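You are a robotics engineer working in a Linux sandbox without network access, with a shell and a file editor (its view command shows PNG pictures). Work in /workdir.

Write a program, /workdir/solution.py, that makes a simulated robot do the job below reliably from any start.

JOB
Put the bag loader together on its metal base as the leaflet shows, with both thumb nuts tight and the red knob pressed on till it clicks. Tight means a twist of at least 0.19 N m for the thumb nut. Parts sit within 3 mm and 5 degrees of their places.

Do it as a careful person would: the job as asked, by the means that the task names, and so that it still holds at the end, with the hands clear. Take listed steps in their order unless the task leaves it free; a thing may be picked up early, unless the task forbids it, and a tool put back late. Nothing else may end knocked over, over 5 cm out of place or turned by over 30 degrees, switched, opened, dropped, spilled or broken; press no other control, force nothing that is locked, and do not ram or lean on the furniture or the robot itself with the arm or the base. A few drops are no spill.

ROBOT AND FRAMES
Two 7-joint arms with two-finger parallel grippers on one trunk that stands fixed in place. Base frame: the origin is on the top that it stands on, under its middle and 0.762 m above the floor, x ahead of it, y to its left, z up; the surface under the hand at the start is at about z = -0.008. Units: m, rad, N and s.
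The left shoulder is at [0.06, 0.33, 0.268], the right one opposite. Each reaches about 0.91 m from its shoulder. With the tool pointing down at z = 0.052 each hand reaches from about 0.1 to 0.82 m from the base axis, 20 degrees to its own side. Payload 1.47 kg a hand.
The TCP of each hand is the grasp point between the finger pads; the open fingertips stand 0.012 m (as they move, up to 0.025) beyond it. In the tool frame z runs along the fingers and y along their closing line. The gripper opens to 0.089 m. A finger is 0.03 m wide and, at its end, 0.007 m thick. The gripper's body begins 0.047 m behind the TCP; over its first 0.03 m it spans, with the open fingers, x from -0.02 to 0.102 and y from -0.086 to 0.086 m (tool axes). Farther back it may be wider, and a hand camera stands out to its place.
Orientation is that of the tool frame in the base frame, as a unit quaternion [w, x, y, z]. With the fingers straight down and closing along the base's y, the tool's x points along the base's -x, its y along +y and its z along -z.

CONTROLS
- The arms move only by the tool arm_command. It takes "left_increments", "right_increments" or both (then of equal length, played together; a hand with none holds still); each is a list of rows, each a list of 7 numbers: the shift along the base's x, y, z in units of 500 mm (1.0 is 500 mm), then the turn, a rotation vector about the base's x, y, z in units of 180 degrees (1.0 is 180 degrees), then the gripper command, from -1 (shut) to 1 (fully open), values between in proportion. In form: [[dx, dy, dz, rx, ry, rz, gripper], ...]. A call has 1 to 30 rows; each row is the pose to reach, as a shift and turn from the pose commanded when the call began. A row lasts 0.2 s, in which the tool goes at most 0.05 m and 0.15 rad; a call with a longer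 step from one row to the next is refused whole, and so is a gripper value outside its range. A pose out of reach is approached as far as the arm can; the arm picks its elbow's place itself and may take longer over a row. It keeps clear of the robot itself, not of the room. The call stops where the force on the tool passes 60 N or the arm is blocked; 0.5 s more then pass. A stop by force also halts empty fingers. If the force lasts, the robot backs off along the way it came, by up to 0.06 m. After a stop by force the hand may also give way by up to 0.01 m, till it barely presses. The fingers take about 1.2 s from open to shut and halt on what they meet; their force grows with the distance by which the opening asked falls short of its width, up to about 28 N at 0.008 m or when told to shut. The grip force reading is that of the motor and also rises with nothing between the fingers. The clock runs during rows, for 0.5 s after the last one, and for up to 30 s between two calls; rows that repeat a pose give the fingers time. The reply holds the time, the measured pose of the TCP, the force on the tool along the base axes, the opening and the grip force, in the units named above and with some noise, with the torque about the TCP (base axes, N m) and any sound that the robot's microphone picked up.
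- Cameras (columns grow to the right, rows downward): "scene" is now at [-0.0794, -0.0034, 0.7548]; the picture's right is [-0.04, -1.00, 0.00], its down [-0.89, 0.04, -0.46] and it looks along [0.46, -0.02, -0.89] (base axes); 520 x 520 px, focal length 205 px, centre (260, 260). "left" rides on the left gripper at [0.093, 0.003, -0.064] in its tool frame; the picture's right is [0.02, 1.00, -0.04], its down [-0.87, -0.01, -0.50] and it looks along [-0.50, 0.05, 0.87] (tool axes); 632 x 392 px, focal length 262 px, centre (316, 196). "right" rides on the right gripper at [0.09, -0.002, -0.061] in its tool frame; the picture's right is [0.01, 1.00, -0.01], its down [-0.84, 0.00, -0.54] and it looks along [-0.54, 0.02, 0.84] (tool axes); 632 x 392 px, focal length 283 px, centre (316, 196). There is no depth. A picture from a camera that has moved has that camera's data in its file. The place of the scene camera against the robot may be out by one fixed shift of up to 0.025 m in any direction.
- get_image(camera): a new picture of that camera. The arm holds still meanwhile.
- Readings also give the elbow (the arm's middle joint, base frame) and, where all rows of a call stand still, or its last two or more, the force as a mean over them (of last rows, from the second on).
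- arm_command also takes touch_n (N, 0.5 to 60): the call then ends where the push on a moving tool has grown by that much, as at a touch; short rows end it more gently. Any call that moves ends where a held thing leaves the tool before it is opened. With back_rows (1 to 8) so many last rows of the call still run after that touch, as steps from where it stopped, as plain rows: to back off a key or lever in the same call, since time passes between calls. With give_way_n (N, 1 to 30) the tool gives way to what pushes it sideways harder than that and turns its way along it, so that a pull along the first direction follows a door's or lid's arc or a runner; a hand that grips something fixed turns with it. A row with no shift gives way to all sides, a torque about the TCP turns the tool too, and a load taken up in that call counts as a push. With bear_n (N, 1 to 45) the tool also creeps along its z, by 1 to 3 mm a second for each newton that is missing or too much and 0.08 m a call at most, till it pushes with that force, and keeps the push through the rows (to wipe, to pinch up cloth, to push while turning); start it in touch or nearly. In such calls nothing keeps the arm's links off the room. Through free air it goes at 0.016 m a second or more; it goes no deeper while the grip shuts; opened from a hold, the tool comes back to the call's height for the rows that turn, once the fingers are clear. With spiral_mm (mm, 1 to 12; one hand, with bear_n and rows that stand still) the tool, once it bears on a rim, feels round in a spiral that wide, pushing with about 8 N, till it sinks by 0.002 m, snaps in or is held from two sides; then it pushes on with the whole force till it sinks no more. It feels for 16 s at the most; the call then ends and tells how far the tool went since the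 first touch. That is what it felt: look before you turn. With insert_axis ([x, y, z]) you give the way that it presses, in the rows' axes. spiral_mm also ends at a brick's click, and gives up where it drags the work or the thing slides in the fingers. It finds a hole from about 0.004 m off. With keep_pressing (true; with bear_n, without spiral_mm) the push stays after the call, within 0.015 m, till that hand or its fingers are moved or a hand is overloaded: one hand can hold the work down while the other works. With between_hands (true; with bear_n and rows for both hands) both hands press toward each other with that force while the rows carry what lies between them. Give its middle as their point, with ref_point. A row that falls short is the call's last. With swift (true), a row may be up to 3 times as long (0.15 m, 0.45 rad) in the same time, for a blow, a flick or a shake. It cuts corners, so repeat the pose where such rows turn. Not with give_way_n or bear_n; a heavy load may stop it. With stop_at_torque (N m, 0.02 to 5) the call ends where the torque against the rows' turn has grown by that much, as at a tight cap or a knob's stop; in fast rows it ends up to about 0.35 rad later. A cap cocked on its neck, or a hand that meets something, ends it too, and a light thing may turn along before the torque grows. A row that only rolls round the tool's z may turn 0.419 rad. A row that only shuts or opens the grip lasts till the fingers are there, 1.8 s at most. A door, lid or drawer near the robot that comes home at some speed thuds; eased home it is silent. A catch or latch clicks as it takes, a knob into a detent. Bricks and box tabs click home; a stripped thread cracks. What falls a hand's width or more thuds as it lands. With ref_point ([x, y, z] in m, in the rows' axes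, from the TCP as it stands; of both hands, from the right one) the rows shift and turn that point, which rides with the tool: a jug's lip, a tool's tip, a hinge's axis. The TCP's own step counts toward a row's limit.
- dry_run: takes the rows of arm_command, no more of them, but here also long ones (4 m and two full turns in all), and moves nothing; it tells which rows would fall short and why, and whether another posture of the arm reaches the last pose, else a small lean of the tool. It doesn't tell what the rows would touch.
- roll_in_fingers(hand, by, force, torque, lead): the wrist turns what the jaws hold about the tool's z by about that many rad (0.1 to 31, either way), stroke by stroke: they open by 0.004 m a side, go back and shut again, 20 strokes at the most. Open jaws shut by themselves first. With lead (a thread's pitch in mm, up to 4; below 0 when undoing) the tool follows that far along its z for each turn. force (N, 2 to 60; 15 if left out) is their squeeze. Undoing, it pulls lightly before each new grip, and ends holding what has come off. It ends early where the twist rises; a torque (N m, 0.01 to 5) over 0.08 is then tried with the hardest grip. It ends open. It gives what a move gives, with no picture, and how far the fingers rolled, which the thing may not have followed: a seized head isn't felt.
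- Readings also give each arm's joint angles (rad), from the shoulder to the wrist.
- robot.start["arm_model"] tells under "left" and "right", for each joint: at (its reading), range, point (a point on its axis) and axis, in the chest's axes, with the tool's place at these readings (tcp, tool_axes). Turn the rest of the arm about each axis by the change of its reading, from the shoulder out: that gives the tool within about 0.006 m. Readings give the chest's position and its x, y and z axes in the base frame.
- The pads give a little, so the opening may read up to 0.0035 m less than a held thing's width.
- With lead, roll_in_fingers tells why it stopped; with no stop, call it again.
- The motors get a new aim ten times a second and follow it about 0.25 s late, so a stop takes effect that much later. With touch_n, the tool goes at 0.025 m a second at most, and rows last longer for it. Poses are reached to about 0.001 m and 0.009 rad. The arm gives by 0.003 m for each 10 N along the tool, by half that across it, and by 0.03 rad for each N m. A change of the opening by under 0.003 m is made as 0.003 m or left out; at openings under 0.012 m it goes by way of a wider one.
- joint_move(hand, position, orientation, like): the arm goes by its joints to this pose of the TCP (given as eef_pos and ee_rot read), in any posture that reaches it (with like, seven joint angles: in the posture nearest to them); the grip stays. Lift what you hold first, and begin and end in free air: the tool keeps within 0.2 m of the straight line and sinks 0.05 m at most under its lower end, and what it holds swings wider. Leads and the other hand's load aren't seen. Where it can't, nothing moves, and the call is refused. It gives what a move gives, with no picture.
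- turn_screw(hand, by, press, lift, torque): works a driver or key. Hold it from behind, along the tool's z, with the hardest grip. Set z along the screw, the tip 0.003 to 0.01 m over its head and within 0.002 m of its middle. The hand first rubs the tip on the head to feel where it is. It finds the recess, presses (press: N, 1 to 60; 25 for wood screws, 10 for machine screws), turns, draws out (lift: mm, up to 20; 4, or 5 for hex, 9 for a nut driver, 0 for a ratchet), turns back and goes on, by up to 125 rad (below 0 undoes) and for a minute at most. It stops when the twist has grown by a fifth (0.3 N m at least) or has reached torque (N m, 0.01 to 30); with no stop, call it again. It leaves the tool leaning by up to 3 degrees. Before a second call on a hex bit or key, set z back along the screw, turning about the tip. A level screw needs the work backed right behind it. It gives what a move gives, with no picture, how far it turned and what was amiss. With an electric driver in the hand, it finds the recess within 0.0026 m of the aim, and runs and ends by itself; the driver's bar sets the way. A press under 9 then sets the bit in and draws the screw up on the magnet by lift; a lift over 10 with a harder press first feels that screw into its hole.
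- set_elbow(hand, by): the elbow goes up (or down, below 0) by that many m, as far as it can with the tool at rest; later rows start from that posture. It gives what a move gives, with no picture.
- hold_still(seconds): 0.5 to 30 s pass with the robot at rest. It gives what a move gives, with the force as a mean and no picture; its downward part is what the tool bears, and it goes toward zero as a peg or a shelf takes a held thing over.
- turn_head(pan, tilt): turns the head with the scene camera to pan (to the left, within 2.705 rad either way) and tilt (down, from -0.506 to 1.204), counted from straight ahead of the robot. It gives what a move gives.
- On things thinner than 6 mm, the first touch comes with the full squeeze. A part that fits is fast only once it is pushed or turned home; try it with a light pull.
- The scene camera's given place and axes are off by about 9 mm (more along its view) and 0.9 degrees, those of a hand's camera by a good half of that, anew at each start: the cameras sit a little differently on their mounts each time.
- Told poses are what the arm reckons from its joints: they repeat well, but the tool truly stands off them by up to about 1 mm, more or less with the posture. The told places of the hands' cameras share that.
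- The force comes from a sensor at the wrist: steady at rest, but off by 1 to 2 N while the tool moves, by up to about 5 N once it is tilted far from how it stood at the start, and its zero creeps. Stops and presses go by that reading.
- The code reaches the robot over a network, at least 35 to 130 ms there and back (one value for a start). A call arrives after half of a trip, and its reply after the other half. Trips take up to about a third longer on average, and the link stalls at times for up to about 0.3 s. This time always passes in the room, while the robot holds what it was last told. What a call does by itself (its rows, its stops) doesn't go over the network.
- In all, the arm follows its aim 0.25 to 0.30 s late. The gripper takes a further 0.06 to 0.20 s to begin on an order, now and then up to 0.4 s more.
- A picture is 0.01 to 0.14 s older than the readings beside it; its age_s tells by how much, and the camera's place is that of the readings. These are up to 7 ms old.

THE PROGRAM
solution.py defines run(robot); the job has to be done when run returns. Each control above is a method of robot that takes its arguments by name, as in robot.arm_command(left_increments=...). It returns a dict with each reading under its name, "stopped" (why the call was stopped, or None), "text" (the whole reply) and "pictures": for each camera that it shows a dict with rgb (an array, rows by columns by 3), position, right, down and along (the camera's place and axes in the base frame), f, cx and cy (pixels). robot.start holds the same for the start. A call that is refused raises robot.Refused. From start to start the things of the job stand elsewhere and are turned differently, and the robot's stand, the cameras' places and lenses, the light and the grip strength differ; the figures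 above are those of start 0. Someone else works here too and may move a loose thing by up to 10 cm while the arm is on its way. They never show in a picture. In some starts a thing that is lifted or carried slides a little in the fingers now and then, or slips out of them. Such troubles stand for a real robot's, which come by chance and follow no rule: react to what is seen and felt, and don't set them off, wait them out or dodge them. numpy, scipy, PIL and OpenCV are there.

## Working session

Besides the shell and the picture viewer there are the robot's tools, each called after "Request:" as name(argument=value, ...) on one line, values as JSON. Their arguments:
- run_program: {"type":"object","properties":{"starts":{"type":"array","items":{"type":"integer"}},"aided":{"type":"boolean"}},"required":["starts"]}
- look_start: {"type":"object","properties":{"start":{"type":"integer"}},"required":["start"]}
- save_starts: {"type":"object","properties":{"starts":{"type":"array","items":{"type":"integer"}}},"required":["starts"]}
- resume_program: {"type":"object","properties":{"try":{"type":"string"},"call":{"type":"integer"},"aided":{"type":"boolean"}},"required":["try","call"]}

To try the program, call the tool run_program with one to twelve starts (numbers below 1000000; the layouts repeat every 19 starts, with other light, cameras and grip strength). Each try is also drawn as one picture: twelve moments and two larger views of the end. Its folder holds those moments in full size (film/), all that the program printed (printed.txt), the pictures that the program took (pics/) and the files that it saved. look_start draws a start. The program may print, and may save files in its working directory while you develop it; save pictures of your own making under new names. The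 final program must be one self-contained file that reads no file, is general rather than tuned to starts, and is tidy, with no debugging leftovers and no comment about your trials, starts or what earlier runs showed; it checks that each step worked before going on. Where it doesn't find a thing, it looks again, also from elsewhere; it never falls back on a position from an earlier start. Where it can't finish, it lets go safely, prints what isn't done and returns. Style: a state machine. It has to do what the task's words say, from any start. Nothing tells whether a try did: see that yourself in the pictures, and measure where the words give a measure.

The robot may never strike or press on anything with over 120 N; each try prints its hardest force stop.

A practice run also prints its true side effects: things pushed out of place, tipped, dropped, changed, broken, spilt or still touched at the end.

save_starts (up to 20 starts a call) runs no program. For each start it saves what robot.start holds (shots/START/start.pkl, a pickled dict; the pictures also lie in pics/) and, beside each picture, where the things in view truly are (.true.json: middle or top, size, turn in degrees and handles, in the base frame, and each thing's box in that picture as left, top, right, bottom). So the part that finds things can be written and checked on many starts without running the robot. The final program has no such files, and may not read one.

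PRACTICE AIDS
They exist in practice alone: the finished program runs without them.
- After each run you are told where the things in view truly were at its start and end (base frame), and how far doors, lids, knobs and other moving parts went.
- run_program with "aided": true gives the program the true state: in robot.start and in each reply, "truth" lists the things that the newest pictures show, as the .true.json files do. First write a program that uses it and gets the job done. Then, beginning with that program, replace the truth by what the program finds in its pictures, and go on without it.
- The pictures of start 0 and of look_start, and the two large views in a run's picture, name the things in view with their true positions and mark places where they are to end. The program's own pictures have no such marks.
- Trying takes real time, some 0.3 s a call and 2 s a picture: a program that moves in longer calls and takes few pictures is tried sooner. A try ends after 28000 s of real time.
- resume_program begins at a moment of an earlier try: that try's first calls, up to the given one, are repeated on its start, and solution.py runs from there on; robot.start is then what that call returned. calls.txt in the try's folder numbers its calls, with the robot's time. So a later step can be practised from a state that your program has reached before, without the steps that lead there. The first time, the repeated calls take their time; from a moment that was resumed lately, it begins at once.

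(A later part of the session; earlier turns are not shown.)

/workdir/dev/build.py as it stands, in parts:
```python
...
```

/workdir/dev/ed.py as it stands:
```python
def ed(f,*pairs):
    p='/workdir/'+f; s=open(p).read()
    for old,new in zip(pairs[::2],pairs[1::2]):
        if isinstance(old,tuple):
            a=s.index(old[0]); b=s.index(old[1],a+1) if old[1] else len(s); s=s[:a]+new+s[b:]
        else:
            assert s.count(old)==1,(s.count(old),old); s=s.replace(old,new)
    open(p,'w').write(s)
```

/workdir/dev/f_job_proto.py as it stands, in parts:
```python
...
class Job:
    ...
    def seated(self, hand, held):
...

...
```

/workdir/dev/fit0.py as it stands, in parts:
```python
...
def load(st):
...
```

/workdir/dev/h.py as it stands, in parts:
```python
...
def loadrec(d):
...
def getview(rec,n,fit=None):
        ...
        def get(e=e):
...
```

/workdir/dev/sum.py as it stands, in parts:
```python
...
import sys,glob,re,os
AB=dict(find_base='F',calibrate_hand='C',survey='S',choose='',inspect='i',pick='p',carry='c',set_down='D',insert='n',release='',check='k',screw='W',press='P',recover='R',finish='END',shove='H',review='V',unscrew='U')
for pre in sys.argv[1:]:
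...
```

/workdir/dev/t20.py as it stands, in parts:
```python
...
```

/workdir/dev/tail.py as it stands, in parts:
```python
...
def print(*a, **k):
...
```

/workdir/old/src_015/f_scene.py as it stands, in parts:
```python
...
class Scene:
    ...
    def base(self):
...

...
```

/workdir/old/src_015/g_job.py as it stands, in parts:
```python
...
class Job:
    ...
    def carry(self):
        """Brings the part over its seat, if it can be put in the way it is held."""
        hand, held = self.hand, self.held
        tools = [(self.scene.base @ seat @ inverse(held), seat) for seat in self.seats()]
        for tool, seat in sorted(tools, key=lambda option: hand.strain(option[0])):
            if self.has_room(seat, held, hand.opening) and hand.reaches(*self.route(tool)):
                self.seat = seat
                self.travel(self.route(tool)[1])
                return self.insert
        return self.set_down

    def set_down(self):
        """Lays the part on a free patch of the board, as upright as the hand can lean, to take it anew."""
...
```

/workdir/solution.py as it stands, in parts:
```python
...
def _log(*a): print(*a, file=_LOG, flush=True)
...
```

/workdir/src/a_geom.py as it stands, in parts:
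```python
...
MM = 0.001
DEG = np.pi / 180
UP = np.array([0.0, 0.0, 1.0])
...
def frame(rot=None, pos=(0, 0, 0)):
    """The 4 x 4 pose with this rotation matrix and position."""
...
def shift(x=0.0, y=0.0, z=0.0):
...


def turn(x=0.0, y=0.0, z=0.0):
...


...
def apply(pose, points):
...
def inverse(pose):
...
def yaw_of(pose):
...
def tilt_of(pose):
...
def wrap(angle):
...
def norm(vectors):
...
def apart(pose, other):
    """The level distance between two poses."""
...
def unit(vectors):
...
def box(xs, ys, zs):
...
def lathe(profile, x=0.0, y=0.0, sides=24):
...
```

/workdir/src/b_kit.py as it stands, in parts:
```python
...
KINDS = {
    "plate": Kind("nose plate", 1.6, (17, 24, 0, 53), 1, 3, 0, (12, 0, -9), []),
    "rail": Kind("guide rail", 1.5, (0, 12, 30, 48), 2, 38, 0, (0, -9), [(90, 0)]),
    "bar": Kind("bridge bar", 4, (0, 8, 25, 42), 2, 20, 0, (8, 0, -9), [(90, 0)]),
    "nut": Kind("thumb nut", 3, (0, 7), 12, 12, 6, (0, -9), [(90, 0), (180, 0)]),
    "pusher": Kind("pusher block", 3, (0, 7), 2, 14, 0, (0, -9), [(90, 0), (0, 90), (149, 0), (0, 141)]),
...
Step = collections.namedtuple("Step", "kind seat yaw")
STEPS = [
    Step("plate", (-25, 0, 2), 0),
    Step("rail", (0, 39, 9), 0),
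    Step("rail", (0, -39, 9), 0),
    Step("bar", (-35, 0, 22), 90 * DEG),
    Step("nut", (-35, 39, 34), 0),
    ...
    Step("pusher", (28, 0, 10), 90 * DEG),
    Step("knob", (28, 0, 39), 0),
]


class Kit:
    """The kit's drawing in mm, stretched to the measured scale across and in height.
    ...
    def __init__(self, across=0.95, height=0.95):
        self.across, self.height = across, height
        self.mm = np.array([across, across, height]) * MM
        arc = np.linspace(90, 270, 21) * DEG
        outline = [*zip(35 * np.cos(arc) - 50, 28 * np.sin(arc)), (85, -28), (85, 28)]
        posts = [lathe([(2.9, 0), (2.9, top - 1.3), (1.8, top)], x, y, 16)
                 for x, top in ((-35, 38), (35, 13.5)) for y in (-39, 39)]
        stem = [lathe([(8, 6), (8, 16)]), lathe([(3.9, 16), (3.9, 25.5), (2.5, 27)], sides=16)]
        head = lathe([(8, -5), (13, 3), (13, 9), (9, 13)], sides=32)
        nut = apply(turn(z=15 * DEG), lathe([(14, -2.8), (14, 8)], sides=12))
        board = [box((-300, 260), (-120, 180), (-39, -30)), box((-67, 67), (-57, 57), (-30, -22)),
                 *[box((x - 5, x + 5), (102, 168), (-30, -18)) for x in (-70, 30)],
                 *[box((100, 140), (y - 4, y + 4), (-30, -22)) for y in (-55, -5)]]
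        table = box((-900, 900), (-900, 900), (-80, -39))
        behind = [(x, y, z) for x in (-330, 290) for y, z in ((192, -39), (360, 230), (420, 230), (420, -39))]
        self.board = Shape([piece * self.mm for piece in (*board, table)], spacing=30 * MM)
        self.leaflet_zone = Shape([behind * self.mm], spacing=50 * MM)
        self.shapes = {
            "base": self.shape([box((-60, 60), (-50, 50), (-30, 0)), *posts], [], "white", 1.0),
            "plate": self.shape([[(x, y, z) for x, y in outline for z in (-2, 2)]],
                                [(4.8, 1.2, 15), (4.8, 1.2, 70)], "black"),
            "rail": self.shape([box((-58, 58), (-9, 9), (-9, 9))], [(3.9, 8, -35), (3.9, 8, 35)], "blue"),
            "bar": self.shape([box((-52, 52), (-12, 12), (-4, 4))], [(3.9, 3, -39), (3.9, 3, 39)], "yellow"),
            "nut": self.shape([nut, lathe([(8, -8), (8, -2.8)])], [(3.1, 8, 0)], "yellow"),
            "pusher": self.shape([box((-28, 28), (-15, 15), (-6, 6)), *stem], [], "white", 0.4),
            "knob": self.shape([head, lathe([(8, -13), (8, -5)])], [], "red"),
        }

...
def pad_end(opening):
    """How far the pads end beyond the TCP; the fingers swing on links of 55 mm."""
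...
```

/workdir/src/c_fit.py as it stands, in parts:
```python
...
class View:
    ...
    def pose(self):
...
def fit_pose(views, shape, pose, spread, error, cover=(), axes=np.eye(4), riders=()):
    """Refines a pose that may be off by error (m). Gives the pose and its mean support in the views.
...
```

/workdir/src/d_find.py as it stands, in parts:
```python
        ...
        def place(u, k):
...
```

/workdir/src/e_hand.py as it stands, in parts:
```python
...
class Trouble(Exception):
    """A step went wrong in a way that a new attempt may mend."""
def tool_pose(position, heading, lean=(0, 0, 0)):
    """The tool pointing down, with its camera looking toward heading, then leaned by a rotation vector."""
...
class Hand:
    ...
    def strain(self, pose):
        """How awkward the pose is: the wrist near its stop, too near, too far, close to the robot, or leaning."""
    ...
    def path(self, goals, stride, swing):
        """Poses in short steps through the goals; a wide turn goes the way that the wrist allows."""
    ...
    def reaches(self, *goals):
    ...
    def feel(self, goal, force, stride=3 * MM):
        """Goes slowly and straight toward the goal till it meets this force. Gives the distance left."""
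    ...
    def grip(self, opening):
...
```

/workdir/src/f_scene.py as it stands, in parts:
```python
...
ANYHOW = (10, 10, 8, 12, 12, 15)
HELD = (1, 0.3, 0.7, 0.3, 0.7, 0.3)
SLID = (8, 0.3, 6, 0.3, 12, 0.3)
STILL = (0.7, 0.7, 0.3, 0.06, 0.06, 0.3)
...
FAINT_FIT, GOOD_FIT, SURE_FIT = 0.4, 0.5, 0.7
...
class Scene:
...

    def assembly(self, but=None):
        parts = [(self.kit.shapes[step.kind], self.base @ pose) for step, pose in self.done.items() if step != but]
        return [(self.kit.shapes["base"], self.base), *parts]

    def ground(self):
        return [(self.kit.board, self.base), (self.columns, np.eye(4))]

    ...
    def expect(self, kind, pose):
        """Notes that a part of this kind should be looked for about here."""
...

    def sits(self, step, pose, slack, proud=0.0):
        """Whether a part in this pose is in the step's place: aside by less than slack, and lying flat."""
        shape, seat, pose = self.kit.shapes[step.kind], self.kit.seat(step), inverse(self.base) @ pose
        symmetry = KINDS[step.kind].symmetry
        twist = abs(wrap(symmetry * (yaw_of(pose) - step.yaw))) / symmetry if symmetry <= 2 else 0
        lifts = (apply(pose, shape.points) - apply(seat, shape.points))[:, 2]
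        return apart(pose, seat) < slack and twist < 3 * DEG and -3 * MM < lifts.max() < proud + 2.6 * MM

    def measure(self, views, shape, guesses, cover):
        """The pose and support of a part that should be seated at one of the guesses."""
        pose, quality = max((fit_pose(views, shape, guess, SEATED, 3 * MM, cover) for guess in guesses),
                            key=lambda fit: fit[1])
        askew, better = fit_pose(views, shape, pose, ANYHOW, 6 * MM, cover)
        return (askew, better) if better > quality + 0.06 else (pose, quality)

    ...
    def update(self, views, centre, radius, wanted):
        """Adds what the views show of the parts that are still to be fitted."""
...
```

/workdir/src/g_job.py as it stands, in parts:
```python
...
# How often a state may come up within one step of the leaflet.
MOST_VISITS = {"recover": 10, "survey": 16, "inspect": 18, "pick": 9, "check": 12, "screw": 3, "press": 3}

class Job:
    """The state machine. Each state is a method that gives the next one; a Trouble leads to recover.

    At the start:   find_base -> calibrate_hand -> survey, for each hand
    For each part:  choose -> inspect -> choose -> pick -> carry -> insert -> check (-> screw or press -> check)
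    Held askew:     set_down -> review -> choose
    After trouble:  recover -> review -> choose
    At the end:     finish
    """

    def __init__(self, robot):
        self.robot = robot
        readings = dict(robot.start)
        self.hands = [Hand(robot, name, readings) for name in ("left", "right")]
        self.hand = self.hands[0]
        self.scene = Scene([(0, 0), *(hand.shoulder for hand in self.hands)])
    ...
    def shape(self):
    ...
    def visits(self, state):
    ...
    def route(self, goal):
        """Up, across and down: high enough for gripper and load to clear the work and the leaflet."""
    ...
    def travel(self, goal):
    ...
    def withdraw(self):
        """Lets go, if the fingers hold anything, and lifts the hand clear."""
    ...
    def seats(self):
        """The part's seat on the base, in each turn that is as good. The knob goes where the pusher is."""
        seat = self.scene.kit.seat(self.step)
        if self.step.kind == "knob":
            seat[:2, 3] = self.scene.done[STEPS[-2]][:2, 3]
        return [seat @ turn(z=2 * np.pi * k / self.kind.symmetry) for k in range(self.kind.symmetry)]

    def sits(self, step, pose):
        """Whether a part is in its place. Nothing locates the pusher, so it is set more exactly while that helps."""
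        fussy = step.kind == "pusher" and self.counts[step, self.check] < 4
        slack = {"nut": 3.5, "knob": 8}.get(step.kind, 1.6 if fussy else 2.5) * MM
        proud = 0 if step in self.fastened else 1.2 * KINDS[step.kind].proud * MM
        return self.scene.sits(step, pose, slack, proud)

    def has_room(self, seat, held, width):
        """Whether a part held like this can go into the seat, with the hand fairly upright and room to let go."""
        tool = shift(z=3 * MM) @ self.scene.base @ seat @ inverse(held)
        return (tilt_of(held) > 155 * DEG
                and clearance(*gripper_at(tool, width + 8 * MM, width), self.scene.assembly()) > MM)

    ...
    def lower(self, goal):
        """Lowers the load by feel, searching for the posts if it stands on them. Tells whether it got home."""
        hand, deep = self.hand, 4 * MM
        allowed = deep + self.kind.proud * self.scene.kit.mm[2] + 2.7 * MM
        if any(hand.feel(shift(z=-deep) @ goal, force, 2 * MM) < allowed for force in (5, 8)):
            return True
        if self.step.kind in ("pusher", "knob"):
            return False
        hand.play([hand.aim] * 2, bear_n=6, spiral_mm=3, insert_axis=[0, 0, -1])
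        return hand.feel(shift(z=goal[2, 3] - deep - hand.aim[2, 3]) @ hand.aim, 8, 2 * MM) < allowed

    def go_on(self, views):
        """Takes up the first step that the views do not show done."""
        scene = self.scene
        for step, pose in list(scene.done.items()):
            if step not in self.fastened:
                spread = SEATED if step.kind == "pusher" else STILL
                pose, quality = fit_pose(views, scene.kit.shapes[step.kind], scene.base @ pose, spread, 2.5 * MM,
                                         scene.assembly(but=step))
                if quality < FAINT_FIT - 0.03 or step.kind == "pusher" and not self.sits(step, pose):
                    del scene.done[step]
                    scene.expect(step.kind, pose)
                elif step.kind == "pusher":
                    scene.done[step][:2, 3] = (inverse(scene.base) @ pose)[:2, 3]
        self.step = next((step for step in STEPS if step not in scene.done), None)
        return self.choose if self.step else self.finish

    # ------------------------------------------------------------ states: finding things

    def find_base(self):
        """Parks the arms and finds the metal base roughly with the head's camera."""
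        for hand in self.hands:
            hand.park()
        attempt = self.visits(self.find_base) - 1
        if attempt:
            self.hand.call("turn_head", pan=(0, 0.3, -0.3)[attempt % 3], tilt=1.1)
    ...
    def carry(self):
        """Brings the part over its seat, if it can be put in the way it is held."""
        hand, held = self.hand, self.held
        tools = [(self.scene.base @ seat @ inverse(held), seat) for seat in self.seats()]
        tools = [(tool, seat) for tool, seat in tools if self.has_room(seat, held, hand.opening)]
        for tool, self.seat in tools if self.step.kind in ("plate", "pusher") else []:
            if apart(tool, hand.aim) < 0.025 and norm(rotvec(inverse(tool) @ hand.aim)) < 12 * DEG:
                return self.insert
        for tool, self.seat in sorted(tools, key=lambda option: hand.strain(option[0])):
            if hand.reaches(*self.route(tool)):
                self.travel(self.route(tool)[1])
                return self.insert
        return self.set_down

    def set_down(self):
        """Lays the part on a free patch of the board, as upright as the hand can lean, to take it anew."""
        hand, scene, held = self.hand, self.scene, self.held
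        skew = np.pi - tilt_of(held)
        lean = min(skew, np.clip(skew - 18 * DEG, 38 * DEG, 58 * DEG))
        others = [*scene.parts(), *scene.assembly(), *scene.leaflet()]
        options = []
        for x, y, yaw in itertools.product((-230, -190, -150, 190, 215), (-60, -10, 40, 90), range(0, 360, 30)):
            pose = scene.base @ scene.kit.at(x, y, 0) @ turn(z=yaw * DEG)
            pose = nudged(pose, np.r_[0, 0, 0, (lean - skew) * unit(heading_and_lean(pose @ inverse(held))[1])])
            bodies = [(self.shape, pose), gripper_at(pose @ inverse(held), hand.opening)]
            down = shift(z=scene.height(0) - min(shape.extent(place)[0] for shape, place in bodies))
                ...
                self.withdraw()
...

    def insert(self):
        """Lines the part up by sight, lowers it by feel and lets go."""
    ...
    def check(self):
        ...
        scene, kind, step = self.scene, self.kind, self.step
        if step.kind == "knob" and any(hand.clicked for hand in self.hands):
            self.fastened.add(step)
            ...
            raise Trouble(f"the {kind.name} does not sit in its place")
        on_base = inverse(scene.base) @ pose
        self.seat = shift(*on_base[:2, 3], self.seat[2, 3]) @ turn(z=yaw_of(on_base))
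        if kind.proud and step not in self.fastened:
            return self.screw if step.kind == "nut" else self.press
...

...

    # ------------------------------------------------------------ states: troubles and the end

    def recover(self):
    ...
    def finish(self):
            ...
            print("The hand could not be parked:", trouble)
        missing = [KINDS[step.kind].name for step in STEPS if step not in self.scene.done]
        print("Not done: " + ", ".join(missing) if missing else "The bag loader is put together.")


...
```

View /workdir/view/a.jpg

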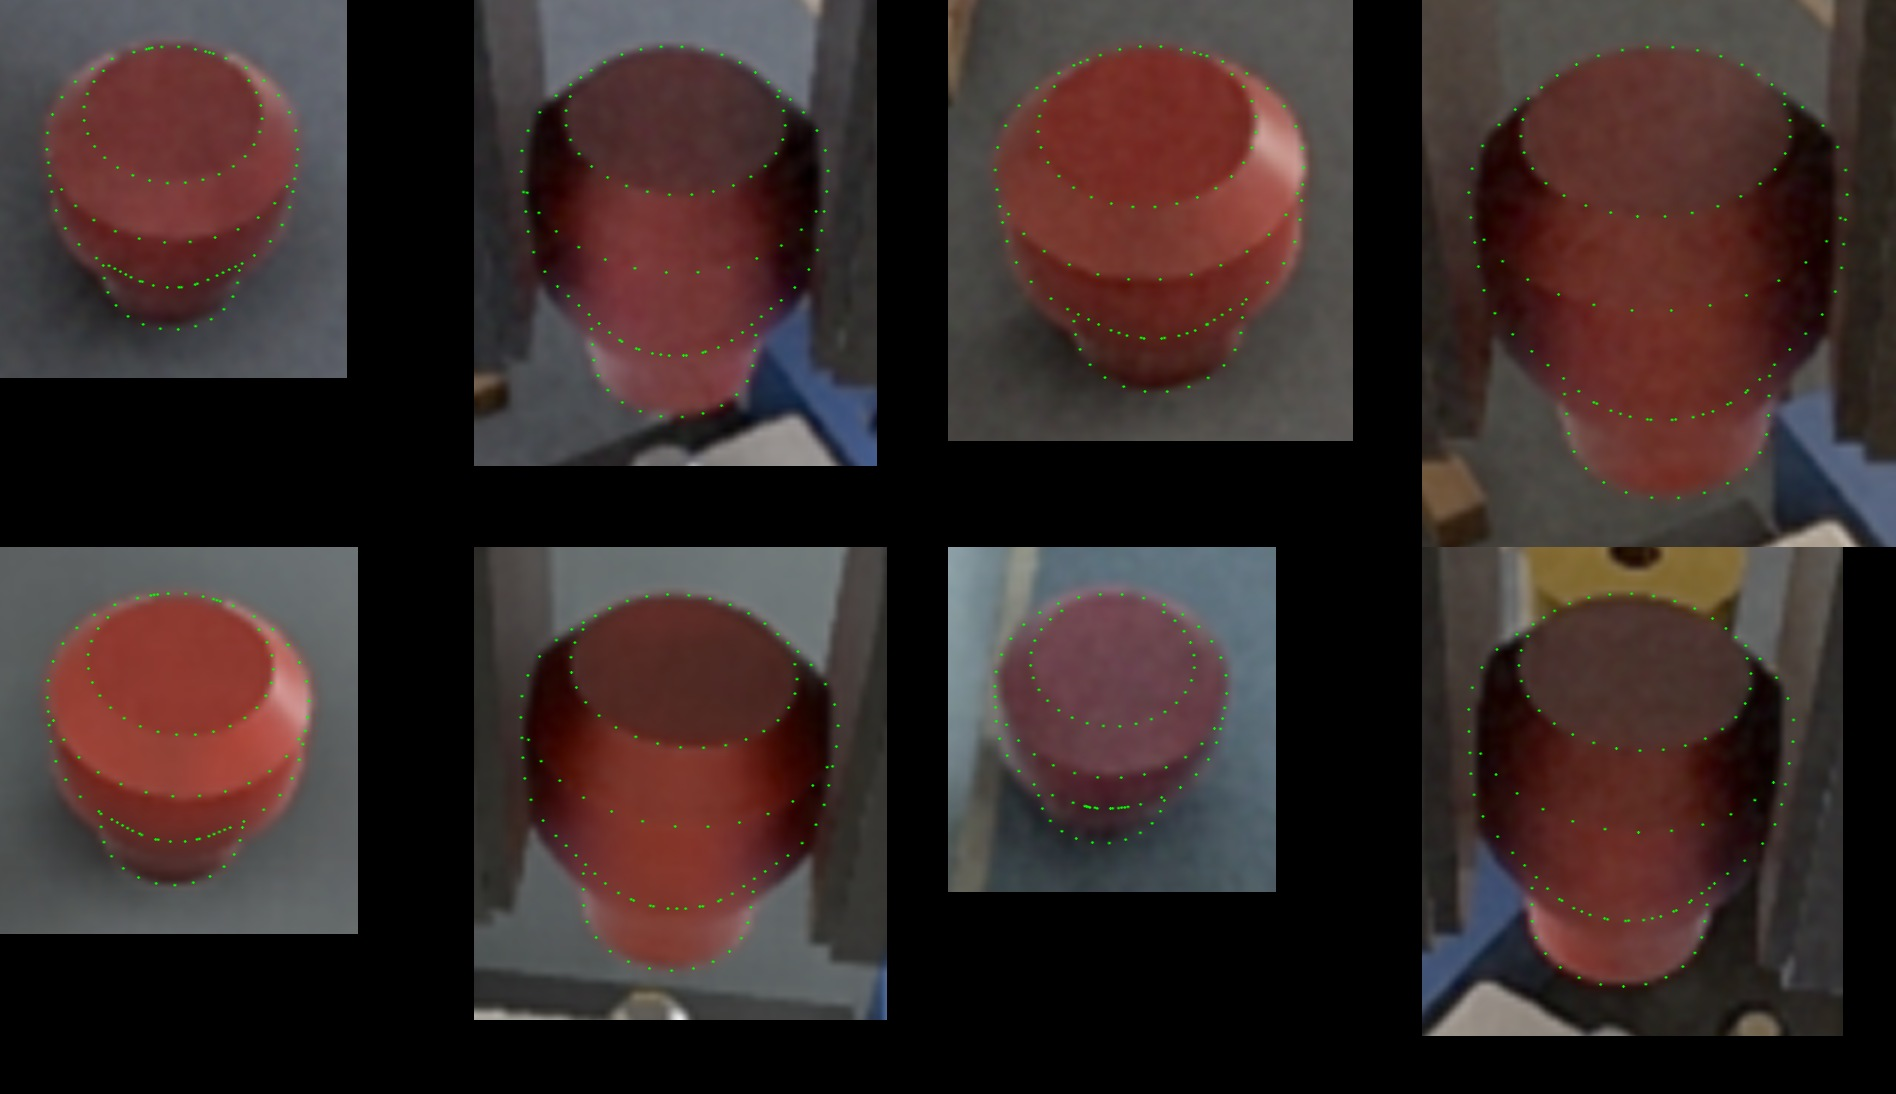

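```bash
cd /workdir && cat > dev/t21.py <<'E'
exec(open('/workdir/dev/h.py').read())
S=[]
for d in sorted(glob.glob('/workdir/runs/01[3457]*')):
    rec,fits=loadrec(d); seen=set()
    for f in fits:
        if f['kind']=='knob' and f['q']>.45 and f['n'] not in seen and norm(f['cam'][:3,3]-f['pose'][:3,3])<.165 and tilt_of(f['pose'])<.02:
            seen.add(f['n']); S.append((getview(rec,f['n'],f),f))
print(len(S))
K={}
def test(a,b,r=8,R=13,top=9):
    out=[]
    for v,f in S:
        kit=K.setdefault(f['s'],None) or Kit(*f['s']); K[f['s']]=kit
        sh=kit.shape([lathe([(r,a),(R,b),(R,9),(top,13)],sides=32),lathe([(r,-13),(r,a)])],[],'red')
        P,q=fit_pose([v],sh,f['pose'],(3,3,3,.1,.1,.1),1*MM); out.append((q,(P-f['pose'])[:3,3]@unit((v.pose-P)[:3,3])*1000))
    print(a,b,r,R,top,np.mean(out,0).round(3).tolist())
for a in(-5,-6,-7,-8):
    for b in(3,1,0,-1): test(a,b)
E
python3 dev/t21.py; for k in pusher nut rail bar plate; do echo $k; python3 dev/t20.py $k | awk '$3>40' | tr '\n' ';'; echo; done; python3 dev/t20.py pusher >/dev/null
```

```text
23
-5 3 8 13 9 [0.58, -0.445]
-5 1 8 13 9 [0.608, -0.35]
-5 0 8 13 9 [0.648, -0.432]
-5 -1 8 13 9 [0.655, -0.572]
-6 3 8 13 9 [0.572, -0.525]
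-6 1 8 13 9 [0.595, -0.339]
-6 0 8 13 9 [0.639, -0.396]
-6 -1 8 13 9 [0.644, -0.558]
-7 3 8 13 9 [0.572, -0.254]
-7 1 8 13 9 [0.612, 0.021]
-7 0 8 13 9 [0.643, -0.232]
-7 -1 8 13 9 [0.645, -0.48]
-8 3 8 13 9 [0.6, -0.247]
-8 1 8 13 9 [0.639, -0.075]
-8 0 8 13 9 [0.665, -0.447]
-8 -1 8 13 9 [0.645, -0.714]
pusher
(-6, 'side') 211 -0.40;(-6, 'tb') 2137 -0.30;(-4, 'side') 288 -0.20;(0, 'side') 529 -0.14;(4, 'side') 300 -0.13;(6, 'side') 5094 0.09;(6, 'tb') 2464 0.09;(8, 'side') 531 0.18;(12, 'side') 562 -0.15;(16, 'side') 1591 0.01;(16, 'tb') 1093 0.12;(18, 'side') 288 -0.16;(20, 'side') 286 -0.19;(22, 'side') 288 -0.18;(24, 'side') 288 -0.18;(26, 'side') 434 -0.23;(26, 'tb') 426 -0.35;(28, 'tb') 406 -0.34;
nut
(-2, 'side') 343 -0.15;(-2, 'tb') 530 -0.13;(8, 'crease') 1861 0.04;(8, 'side') 497 0.12;(8, 'tb') 739 0.06;
rail
(-8, 'side') 264 0.05;(-8, 'tb') 396 -0.19;(-6, 'side') 88 -0.01;(-4, 'side') 88 0.01;(-2, 'side') 88 0.01;(0, 'side') 88 0.02;(2, 'side') 88 0.01;(4, 'side') 88 0.01;(6, 'side') 88 0.02;(8, 'crease') 1506 -0.03;(8, 'side') 3744 0.07;(8, 'tb') 404 -0.02;
bar
(-4, 'side') 42 -0.07;(-4, 'tb') 240 -0.01;(0, 'side') 74 -0.01;(4, 'crease') 737 -0.01;(4, 'side') 1543 0.08;(4, 'tb') 225 0.05;
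plate
(-2, 'tb') 152 -0.09;(2, 'crease') 911 0.09;(2, 'side') 4233 0.00;(2, 'tb') 1036 0.02;
```

View /workdir/view/a.jpg

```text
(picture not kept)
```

```bash
cd /workdir && cat > dev/t22.py <<'E'
exec(open('/workdir/dev/h.py').read())
# true in-hand motion between the grip and each later picture
for d in sorted(sum((glob.glob('/workdir/runs/'+p+'*') for p in sys.argv[1:]),[])):
    try: rec=pickle.load(open(d+'/rec.pkl','rb'))
    except Exception: continue
    lastT=[]; held=None; pose={}; w={}; out=[]
    for n,(name,kw,r) in enumerate(rec):
        if not isinstance(r,dict) or name=='dry_run': continue
        if name=='get_image':
            T=r.get('truth',[])
            if held:
                h,nm,p0,t0=held; C=[(apply(inverse(pose[h]),t['centre']),t) for t in T if t['name']==nm]
                if C:
                    p,t=min(C,key=lambda c:norm(c[0]-p0)); e=(p-p0)*1000
                    if 2.2<norm(e[[0,2]])<30: out.append('%d %s %s tilt %s>%s'%(n,nm,e.round(1).tolist(),t0['tilt'],t['tilt']))
            else: lastT=T
            continue
        for h in('left','right'):
            q=r[h+'_ee_rot']; pose[h]=frame(Rotation.from_quat([*q[1:],q[0]]).as_matrix(),r[h+'_eef_pos']); g=r[h+'_grasp_force']>12 and r[h+'_gripper_width']>.005
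            if g and not held and lastT:
                t=min(lastT,key=lambda t:norm(t['centre']-apply(pose[h],(0,0,.02)))); held=(h,t['name'],apply(inverse(pose[h]),t['centre']),t)
            if held and held[0]==h and not g: held=None
    print(os.path.basename(d),out)
E
python3 dev/t22.py 01
```

```text
012_start0 ['694 pusher block [-0.3, -0.6, 2.3] tilt 0>2']
012_start1 []
012_start2 []
013_start0 []
013_start1 []
013_start2 []
013_start3 []
013_start4 []
013_start5 []
014_start3 []
015_start0 ['155 bridge bar [-0.4, 0.7, 3.7] tilt 0>1', '158 bridge bar [-0.2, 0.9, 4.0] tilt 0>1']
015_start1 []
015_start2 []
015_start4 []
015_start5 []
015_start6 []
015_start7 []
015_start8 ['96 guide rail [-0.8, -1.0, 2.4] tilt 0>0', '99 guide rail [-0.7, -0.2, 2.2] tilt 0>1', '184 guide rail [-0.0, -0.1, 2.3] tilt 0>0', '187 guide rail [-0.2, -0.4, 2.6] tilt 0>1']
017_start4 []
```

```bash
cd /workdir && cat > dev/t23.py <<'E'
exec(open('/workdir/dev/h.py').read())
def collect(kind):
    S=[]
    for d in sorted(glob.glob('/workdir/runs/01[457]*')):
        rec,fits=loadrec(d); seen=set()
        for f in fits:
            if f['kind']==kind and f['q']>.45 and f['n'] not in seen and norm(f['cam'][:3,3]-f['pose'][:3,3])<.2 and tilt_of(f['pose'])<.02 and len(seen)<6:
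                seen.add(f['n']); S.append((getview(rec,f['n'],f),f))
    return S
K={}
def test(S,make,tag):
    out=[]
    for v,f in S:
        kit=K.setdefault(f['s'],None) or Kit(*f['s']); K[f['s']]=kit
        P,q=fit_pose([v],make(kit),f['pose'],(1,1,1,.1,.1,.1),1*MM); out.append((q,(P-f['pose'])[:3,3]@unit((v.pose-P)[:3,3])*1000))
    print(tag,np.mean(out,0).round(3).tolist())
S=collect('knob')
for a,b in((-8,0),(-9,0),(-9,1),(-10,0),(-10,1)):
    test(S,lambda kit:kit.shape([lathe([(8,a),(13,b),(13,9),(9,13)],sides=32),lathe([(8,-13),(8,a)])],[],'red'),(a,b))
S=collect('pusher')
for c,r,s,t,tr,bev in((16,3.9,25.5,27,2.5,.4),(16,3.8,24.5,26,2.7,.4),(16,3.8,25,26.5,2.6,.4),(16,3.8,25,26.5,2.6,.8),(15.5,3.8,25,26.5,2.6,.8),(16,3.8,24.5,26,2.7,.8),(16,3.8,25,27,2.5,.8)):
    test(S,lambda kit:kit.shape([box((-28,28),(-15,15),(-6,6)),lathe([(8,6),(8,c)]),lathe([(r,c),(r,s),(tr,t)],sides=16)],[],'white',bev),(c,r,s,t,tr,bev))
R=[]
for st in range(19):
    T={t['name']:t for t in json.load(open(f'/workdir/shots/{st}/pics/000_scene.true.json'))['things']}
    if all(k in T for k in('pusher block','loader base','pusher knob')): R.append([T[k]['size'][2]/T['loader base']['size'][2]*68 for k in('pusher block','pusher knob')])
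print(np.median(R,0))
E
python3 dev/t23.py
```

```text
(-8, 0) [0.689, 0.053]
(-9, 0) [0.684, -0.043]
(-9, 1) [0.672, 0.098]
(-10, 0) [0.675, 0.01]
(-10, 1) [0.665, 0.145]
(16, 3.9, 25.5, 27, 2.5, 0.4) [0.685, -0.223]
(16, 3.8, 24.5, 26, 2.7, 0.4) [0.7, -0.105]
(16, 3.8, 25, 26.5, 2.6, 0.4) [0.697, -0.206]
(16, 3.8, 25, 26.5, 2.6, 0.8) [0.701, 0.262]
(15.5, 3.8, 25, 26.5, 2.6, 0.8) [0.702, 0.315]
(16, 3.8, 24.5, 26, 2.7, 0.8) [0.708, 0.329]
(16, 3.8, 25, 27, 2.5, 0.8) [0.692, 0.3]
[32.83 26.07]
```

```bash
cd /workdir && cp -r src old/src_017 && cat > /tmp/e1.py <<'E'
import sys; sys.path.insert(0,'/workdir/dev')
from ed import ed
ed('src/b_kit.py',
'lathe([(3.9, 16), (3.9, 25.5), (2.5, 27)], sides=16)','lathe([(3.8, 16), (3.8, 24.8), (2.7, 26.3)], sides=16)',
'lathe([(8, -5), (13, 3), (13, 9), (9, 13)], sides=32)','lathe([(8, -8), (13, 0), (13, 9), (9, 13)], sides=32)',
'lathe([(8, -13), (8, -5)])','lathe([(8, -13), (8, -8)])',
'"white", 0.4)','"white", 0.5)',
'''    Step("knob", (28, 0, 39), 0),
]
''','''    Step("knob", (28, 0, 39), 0),
]
PUSHER, KNOB = SLIDING = STEPS[-2:]
''')
ed('src/f_scene.py',
'HELD = (1, 0.3, 0.7, 0.3, 0.7, 0.3)\nSLID = (8, 0.3, 6, 0.3, 12, 0.3)','HELD = (0.35, 0.3, 3, 0.3, 0.7, 0.3)\nSLID = (4, 0.3, 8, 0.3, 12, 0.3)',
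('    def assembly(self, but=None):','    def ground'),'''    def assembly(self, but=()):
        parts = [self.body(step) for step in self.done if step not in but]
        return [(self.kit.shapes["base"], self.base), *parts]

    def body(self, step):
        return self.kit.shapes[step.kind], self.base @ self.done[step]

''',
('    def sits(self, step, pose, slack, proud=0.0):','    def measure(self'),'''    def seated(self, step, pose):
        """The pose in the base's frame, made level at the height of the step's seat."""
        pose = inverse(self.base) @ pose
        return shift(*pose[:2, 3], self.kit.seat(step)[2, 3]) @ turn(z=yaw_of(pose))

    def sits(self, step, pose, slack, twist, proud=0.0):
        """Whether a part in this pose lies flat in the step's place, off by less than slack and twist."""
        shape, seat, pose = self.kit.shapes[step.kind], self.kit.seat(step), inverse(self.base) @ pose
        symmetry = KINDS[step.kind].symmetry
        in_line = abs(wrap(symmetry * (yaw_of(pose) - step.yaw))) < symmetry * twist or symmetry > 2
        lifts = (apply(pose, shape.points) - apply(seat, shape.points))[:, 2]
        return apart(pose, seat) < slack and in_line and -3 * MM < lifts.max() < proud + 2.6 * MM

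    def slide(self, pose):
        """Notes that the pusher now stands in this pose, and with it the knob if that is on."""
        self.done.update({step: self.seated(step, pose) for step in SLIDING if step in self.done})

''')
ed('src/g_job.py',
'"check": 12, "screw": 3, "press": 3}','"check": 12, "screw": 3, "press": 3, "square": 5}',
'''    Held askew:     set_down -> review -> choose
''','''    Held askew:     set_down -> review -> choose
    Pusher shifted: square -> review
''',
('    def sits(self, step, pose):','    def has_room'),'''    def sits(self, step, pose):
        """Whether a part is in its place; pusher and knob may stand farther off, as they can be slid."""
        slack, twist = {"nut": (3.5, 0), "pusher": (9, 12), "knob": (12, 0)}.get(step.kind, (2.5, 3))
        proud = 0 if step in self.fastened else 1.2 * KINDS[step.kind].proud * MM
        return self.scene.sits(step, pose, slack * MM, twist * DEG, proud)

''',
('    def go_on(self, views):','    # ------------------------------------------------------------ states: finding'),'''    def is_square(self):
        """Whether the pusher stands well within its tolerance; later on, a little within it will do."""
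        slack, twist = (1.5, 2.5) if self.visits(self.square) < 3 else (2.6, 4)
        return self.scene.sits(PUSHER, self.scene.body(PUSHER)[1], slack * MM, twist * DEG)

    def go_on(self, views):
        """Takes up the first step that the views do not show done."""
        scene = self.scene
        for step in [step for step in scene.done if step not in self.fastened]:
            (shape, pose), cover = scene.body(step), scene.assembly(but=[step])
            if step == PUSHER:
                guesses = [shift(*along * MM * scene.base[:3, 0]) @ pose for along in (0, -4, 4)]
                pose, quality = scene.measure(views, shape, guesses, cover)
                scene.slide(pose)
            else:
                quality = fit_pose(views, shape, pose, STILL, 2.5 * MM, cover)[1]
            if quality < FAINT_FIT - 0.03 or not self.sits(step, pose):
                del scene.done[step]
                scene.expect(step.kind, pose)
        if PUSHER in scene.done and not self.is_square():
            return self.square
        self.step = next((step for step in STEPS if step not in scene.done), None)
        return self.choose if self.step else self.finish

''',
'seat[:2, 3] = self.scene.done[STEPS[-2]][:2, 3]','seat[:2, 3] = self.scene.done[PUSHER][:2, 3]',
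'''        if self.step.kind == "knob":
            seat''','''        if self.step == KNOB:
            seat''',
'''        if self.step.kind in ("pusher", "knob"):
            return False''','''        if self.step in SLIDING:
            return False''',
('''        for tool, self.seat in tools if self.step.kind''','    def set_down'),'''        for tool, seat in sorted(tools, key=lambda option: hand.strain(option[0])):
            if hand.reaches(*self.route(tool)):
                self.seat = seat
                self.travel(self.route(tool)[1])
                return self.insert
        return self.set_down

''',
'if step.kind == "knob" and any(','if step == KNOB and any(',
'''        on_base = inverse(scene.base) @ pose
        self.seat = shift(*on_base[:2, 3], self.seat[2, 3]) @ turn(z=yaw_of(on_base))
''','''        self.seat = scene.seated(step, pose)
        if step == KNOB:
            scene.done[PUSHER][:2, 3] = self.seat[:2, 3]
''',
'''    # ------------------------------------------------------------ states: troubles and the end
''','''    def square(self):
        """Takes the pusher between the jaws where it stands, and slides it to its place."""
        hand, scene = self.hand, self.scene
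        shape, pose = scene.body(PUSHER)
        seat, width = scene.base @ scene.kit.seat(PUSHER), np.ptp(shape.pieces[0][:, 1])
        goal = min((tool_pose(seat[:3, 3] + (pad_end(width) - MM) * UP, yaw_of(seat) + half) for half in (0, np.pi)),
                   key=hand.strain)
        tool = shift(*(pose - seat)[:2, 3]) @ goal
        hand.grip(width + 14 * MM)
        self.travel(shift(z=0.05) @ tool)
        if hand.feel(tool, 8) > 3 * MM:
            raise Trouble("the fingers met something on the way to the pusher block")
        hand.grip(0)
        hand.feel(goal, 8, MM)
        scene.slide(shift(*(hand.pose - goal)[:2, 3]) @ seat)
        self.withdraw()
        return self.review

    # ------------------------------------------------------------ states: troubles and the end
''',
'''        missing = [KINDS[step.kind].name for step in STEPS if step not in self.scene.done]
''','''        missing = [KINDS[step.kind].name for step in STEPS
                   if step not in self.scene.done or step == PUSHER and not self.is_square()]
''')
E
python3 /tmp/e1.py && grep -n "def carry" -A14 src/g_job.py
```

```text
403:    def carry(self):
404-        """Brings the part over its seat, if it can be put in the way it is held."""
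405-        hand, held = self.hand, self.held
406-        tools = [(self.scene.base @ seat @ inverse(held), seat) for seat in self.seats()]
407-        tools = [(tool, seat) for tool, seat in tools if self.has_room(seat, held, hand.opening)]
408-        for tool, seat in sorted(tools, key=lambda option: hand.strain(option[0])):
409-            if hand.reaches(*self.route(tool)):
410-                self.seat = seat
411-                self.travel(self.route(tool)[1])
412-                return self.insert
413-        return self.set_down
414-
415-    def set_down(self):
416-        """Lays the part on a free patch of the board, as upright as the hand can lean, to take it anew."""
417-        hand, scene, held = self.hand, self.scene, self.held
```

```bash
cd /workdir && cat > /tmp/e2.py <<'E'
import sys; sys.path.insert(0,'/workdir/dev')
from ed import ed
ed('src/g_job.py',
('    def is_square(self):','    def go_on'),'',
'''        if PUSHER in scene.done and not self.is_square():''','''        if PUSHER in scene.done and not scene.is_square(closely=self.visits(self.square) < 3):''',
'step == PUSHER and not self.is_square()]','step == PUSHER and not self.scene.is_square(closely=False)]')
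ed('src/f_scene.py','    def slide(self, pose):','''    def is_square(self, closely):
        """Whether the pusher stands within its tolerance, or even well within it."""
        slack, twist = (1.5, 2.5) if closely else (2.6, 4)
        return self.sits(PUSHER, self.body(PUSHER)[1], slack * MM, twist * DEG)

    def slide(self, pose):''')
E
python3 /tmp/e2.py; sed -i "s/unscrew='U'/unscrew='U',square='Q'/" dev/sum.py
cat > dev/nudge.py <<'E'

def _hook(job):
    """Misplaces the pusher once, before or after the knob is on."""
    rng = np.random.default_rng(int(1e4 * abs(sum(job.robot.start['left_eef_pos']))))
    mode = rng.integers(4); off = rng.choice([-5, -3.5, 3.5, 5]) * MM; go_on = Job.go_on; used = []
    def f(s, views):
        out = go_on(s, views)
        if not used and mode < 2 and (PUSHER, KNOB)[mode] in s.scene.done and out != s.square:
            used.append(1); s.step = (PUSHER, KNOB)[mode]; kit = s.scene.kit; seat = kit.seat
            _log('>> INJECT shift', mode, off); kit.seat = lambda st: shift(x=off) @ seat(st) @ turn(z=off / MM * DEG)
            try: s.square()
            finally: del kit.seat
            s.scene.slide(s.scene.base @ seat(PUSHER))
            return s.review
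        return out
    Job.go_on = f
E
python3 dev/build.py dev/nudge.py && python3 -c "
import importlib.util as u; s=u.spec_from_file_location('s','/workdir/solution.py'); m=u.module_from_spec(s); import os; os.chdir('/tmp'); s.loader.exec_module(m); print(m._STATES); m.Kit()"
```

```text
['find_base', 'calibrate_hand', 'survey', 'choose', 'inspect', 'pick', 'carry', 'set_down', 'insert', 'check', 'screw', 'press', 'square', 'recover', 'review', 'finish']
```

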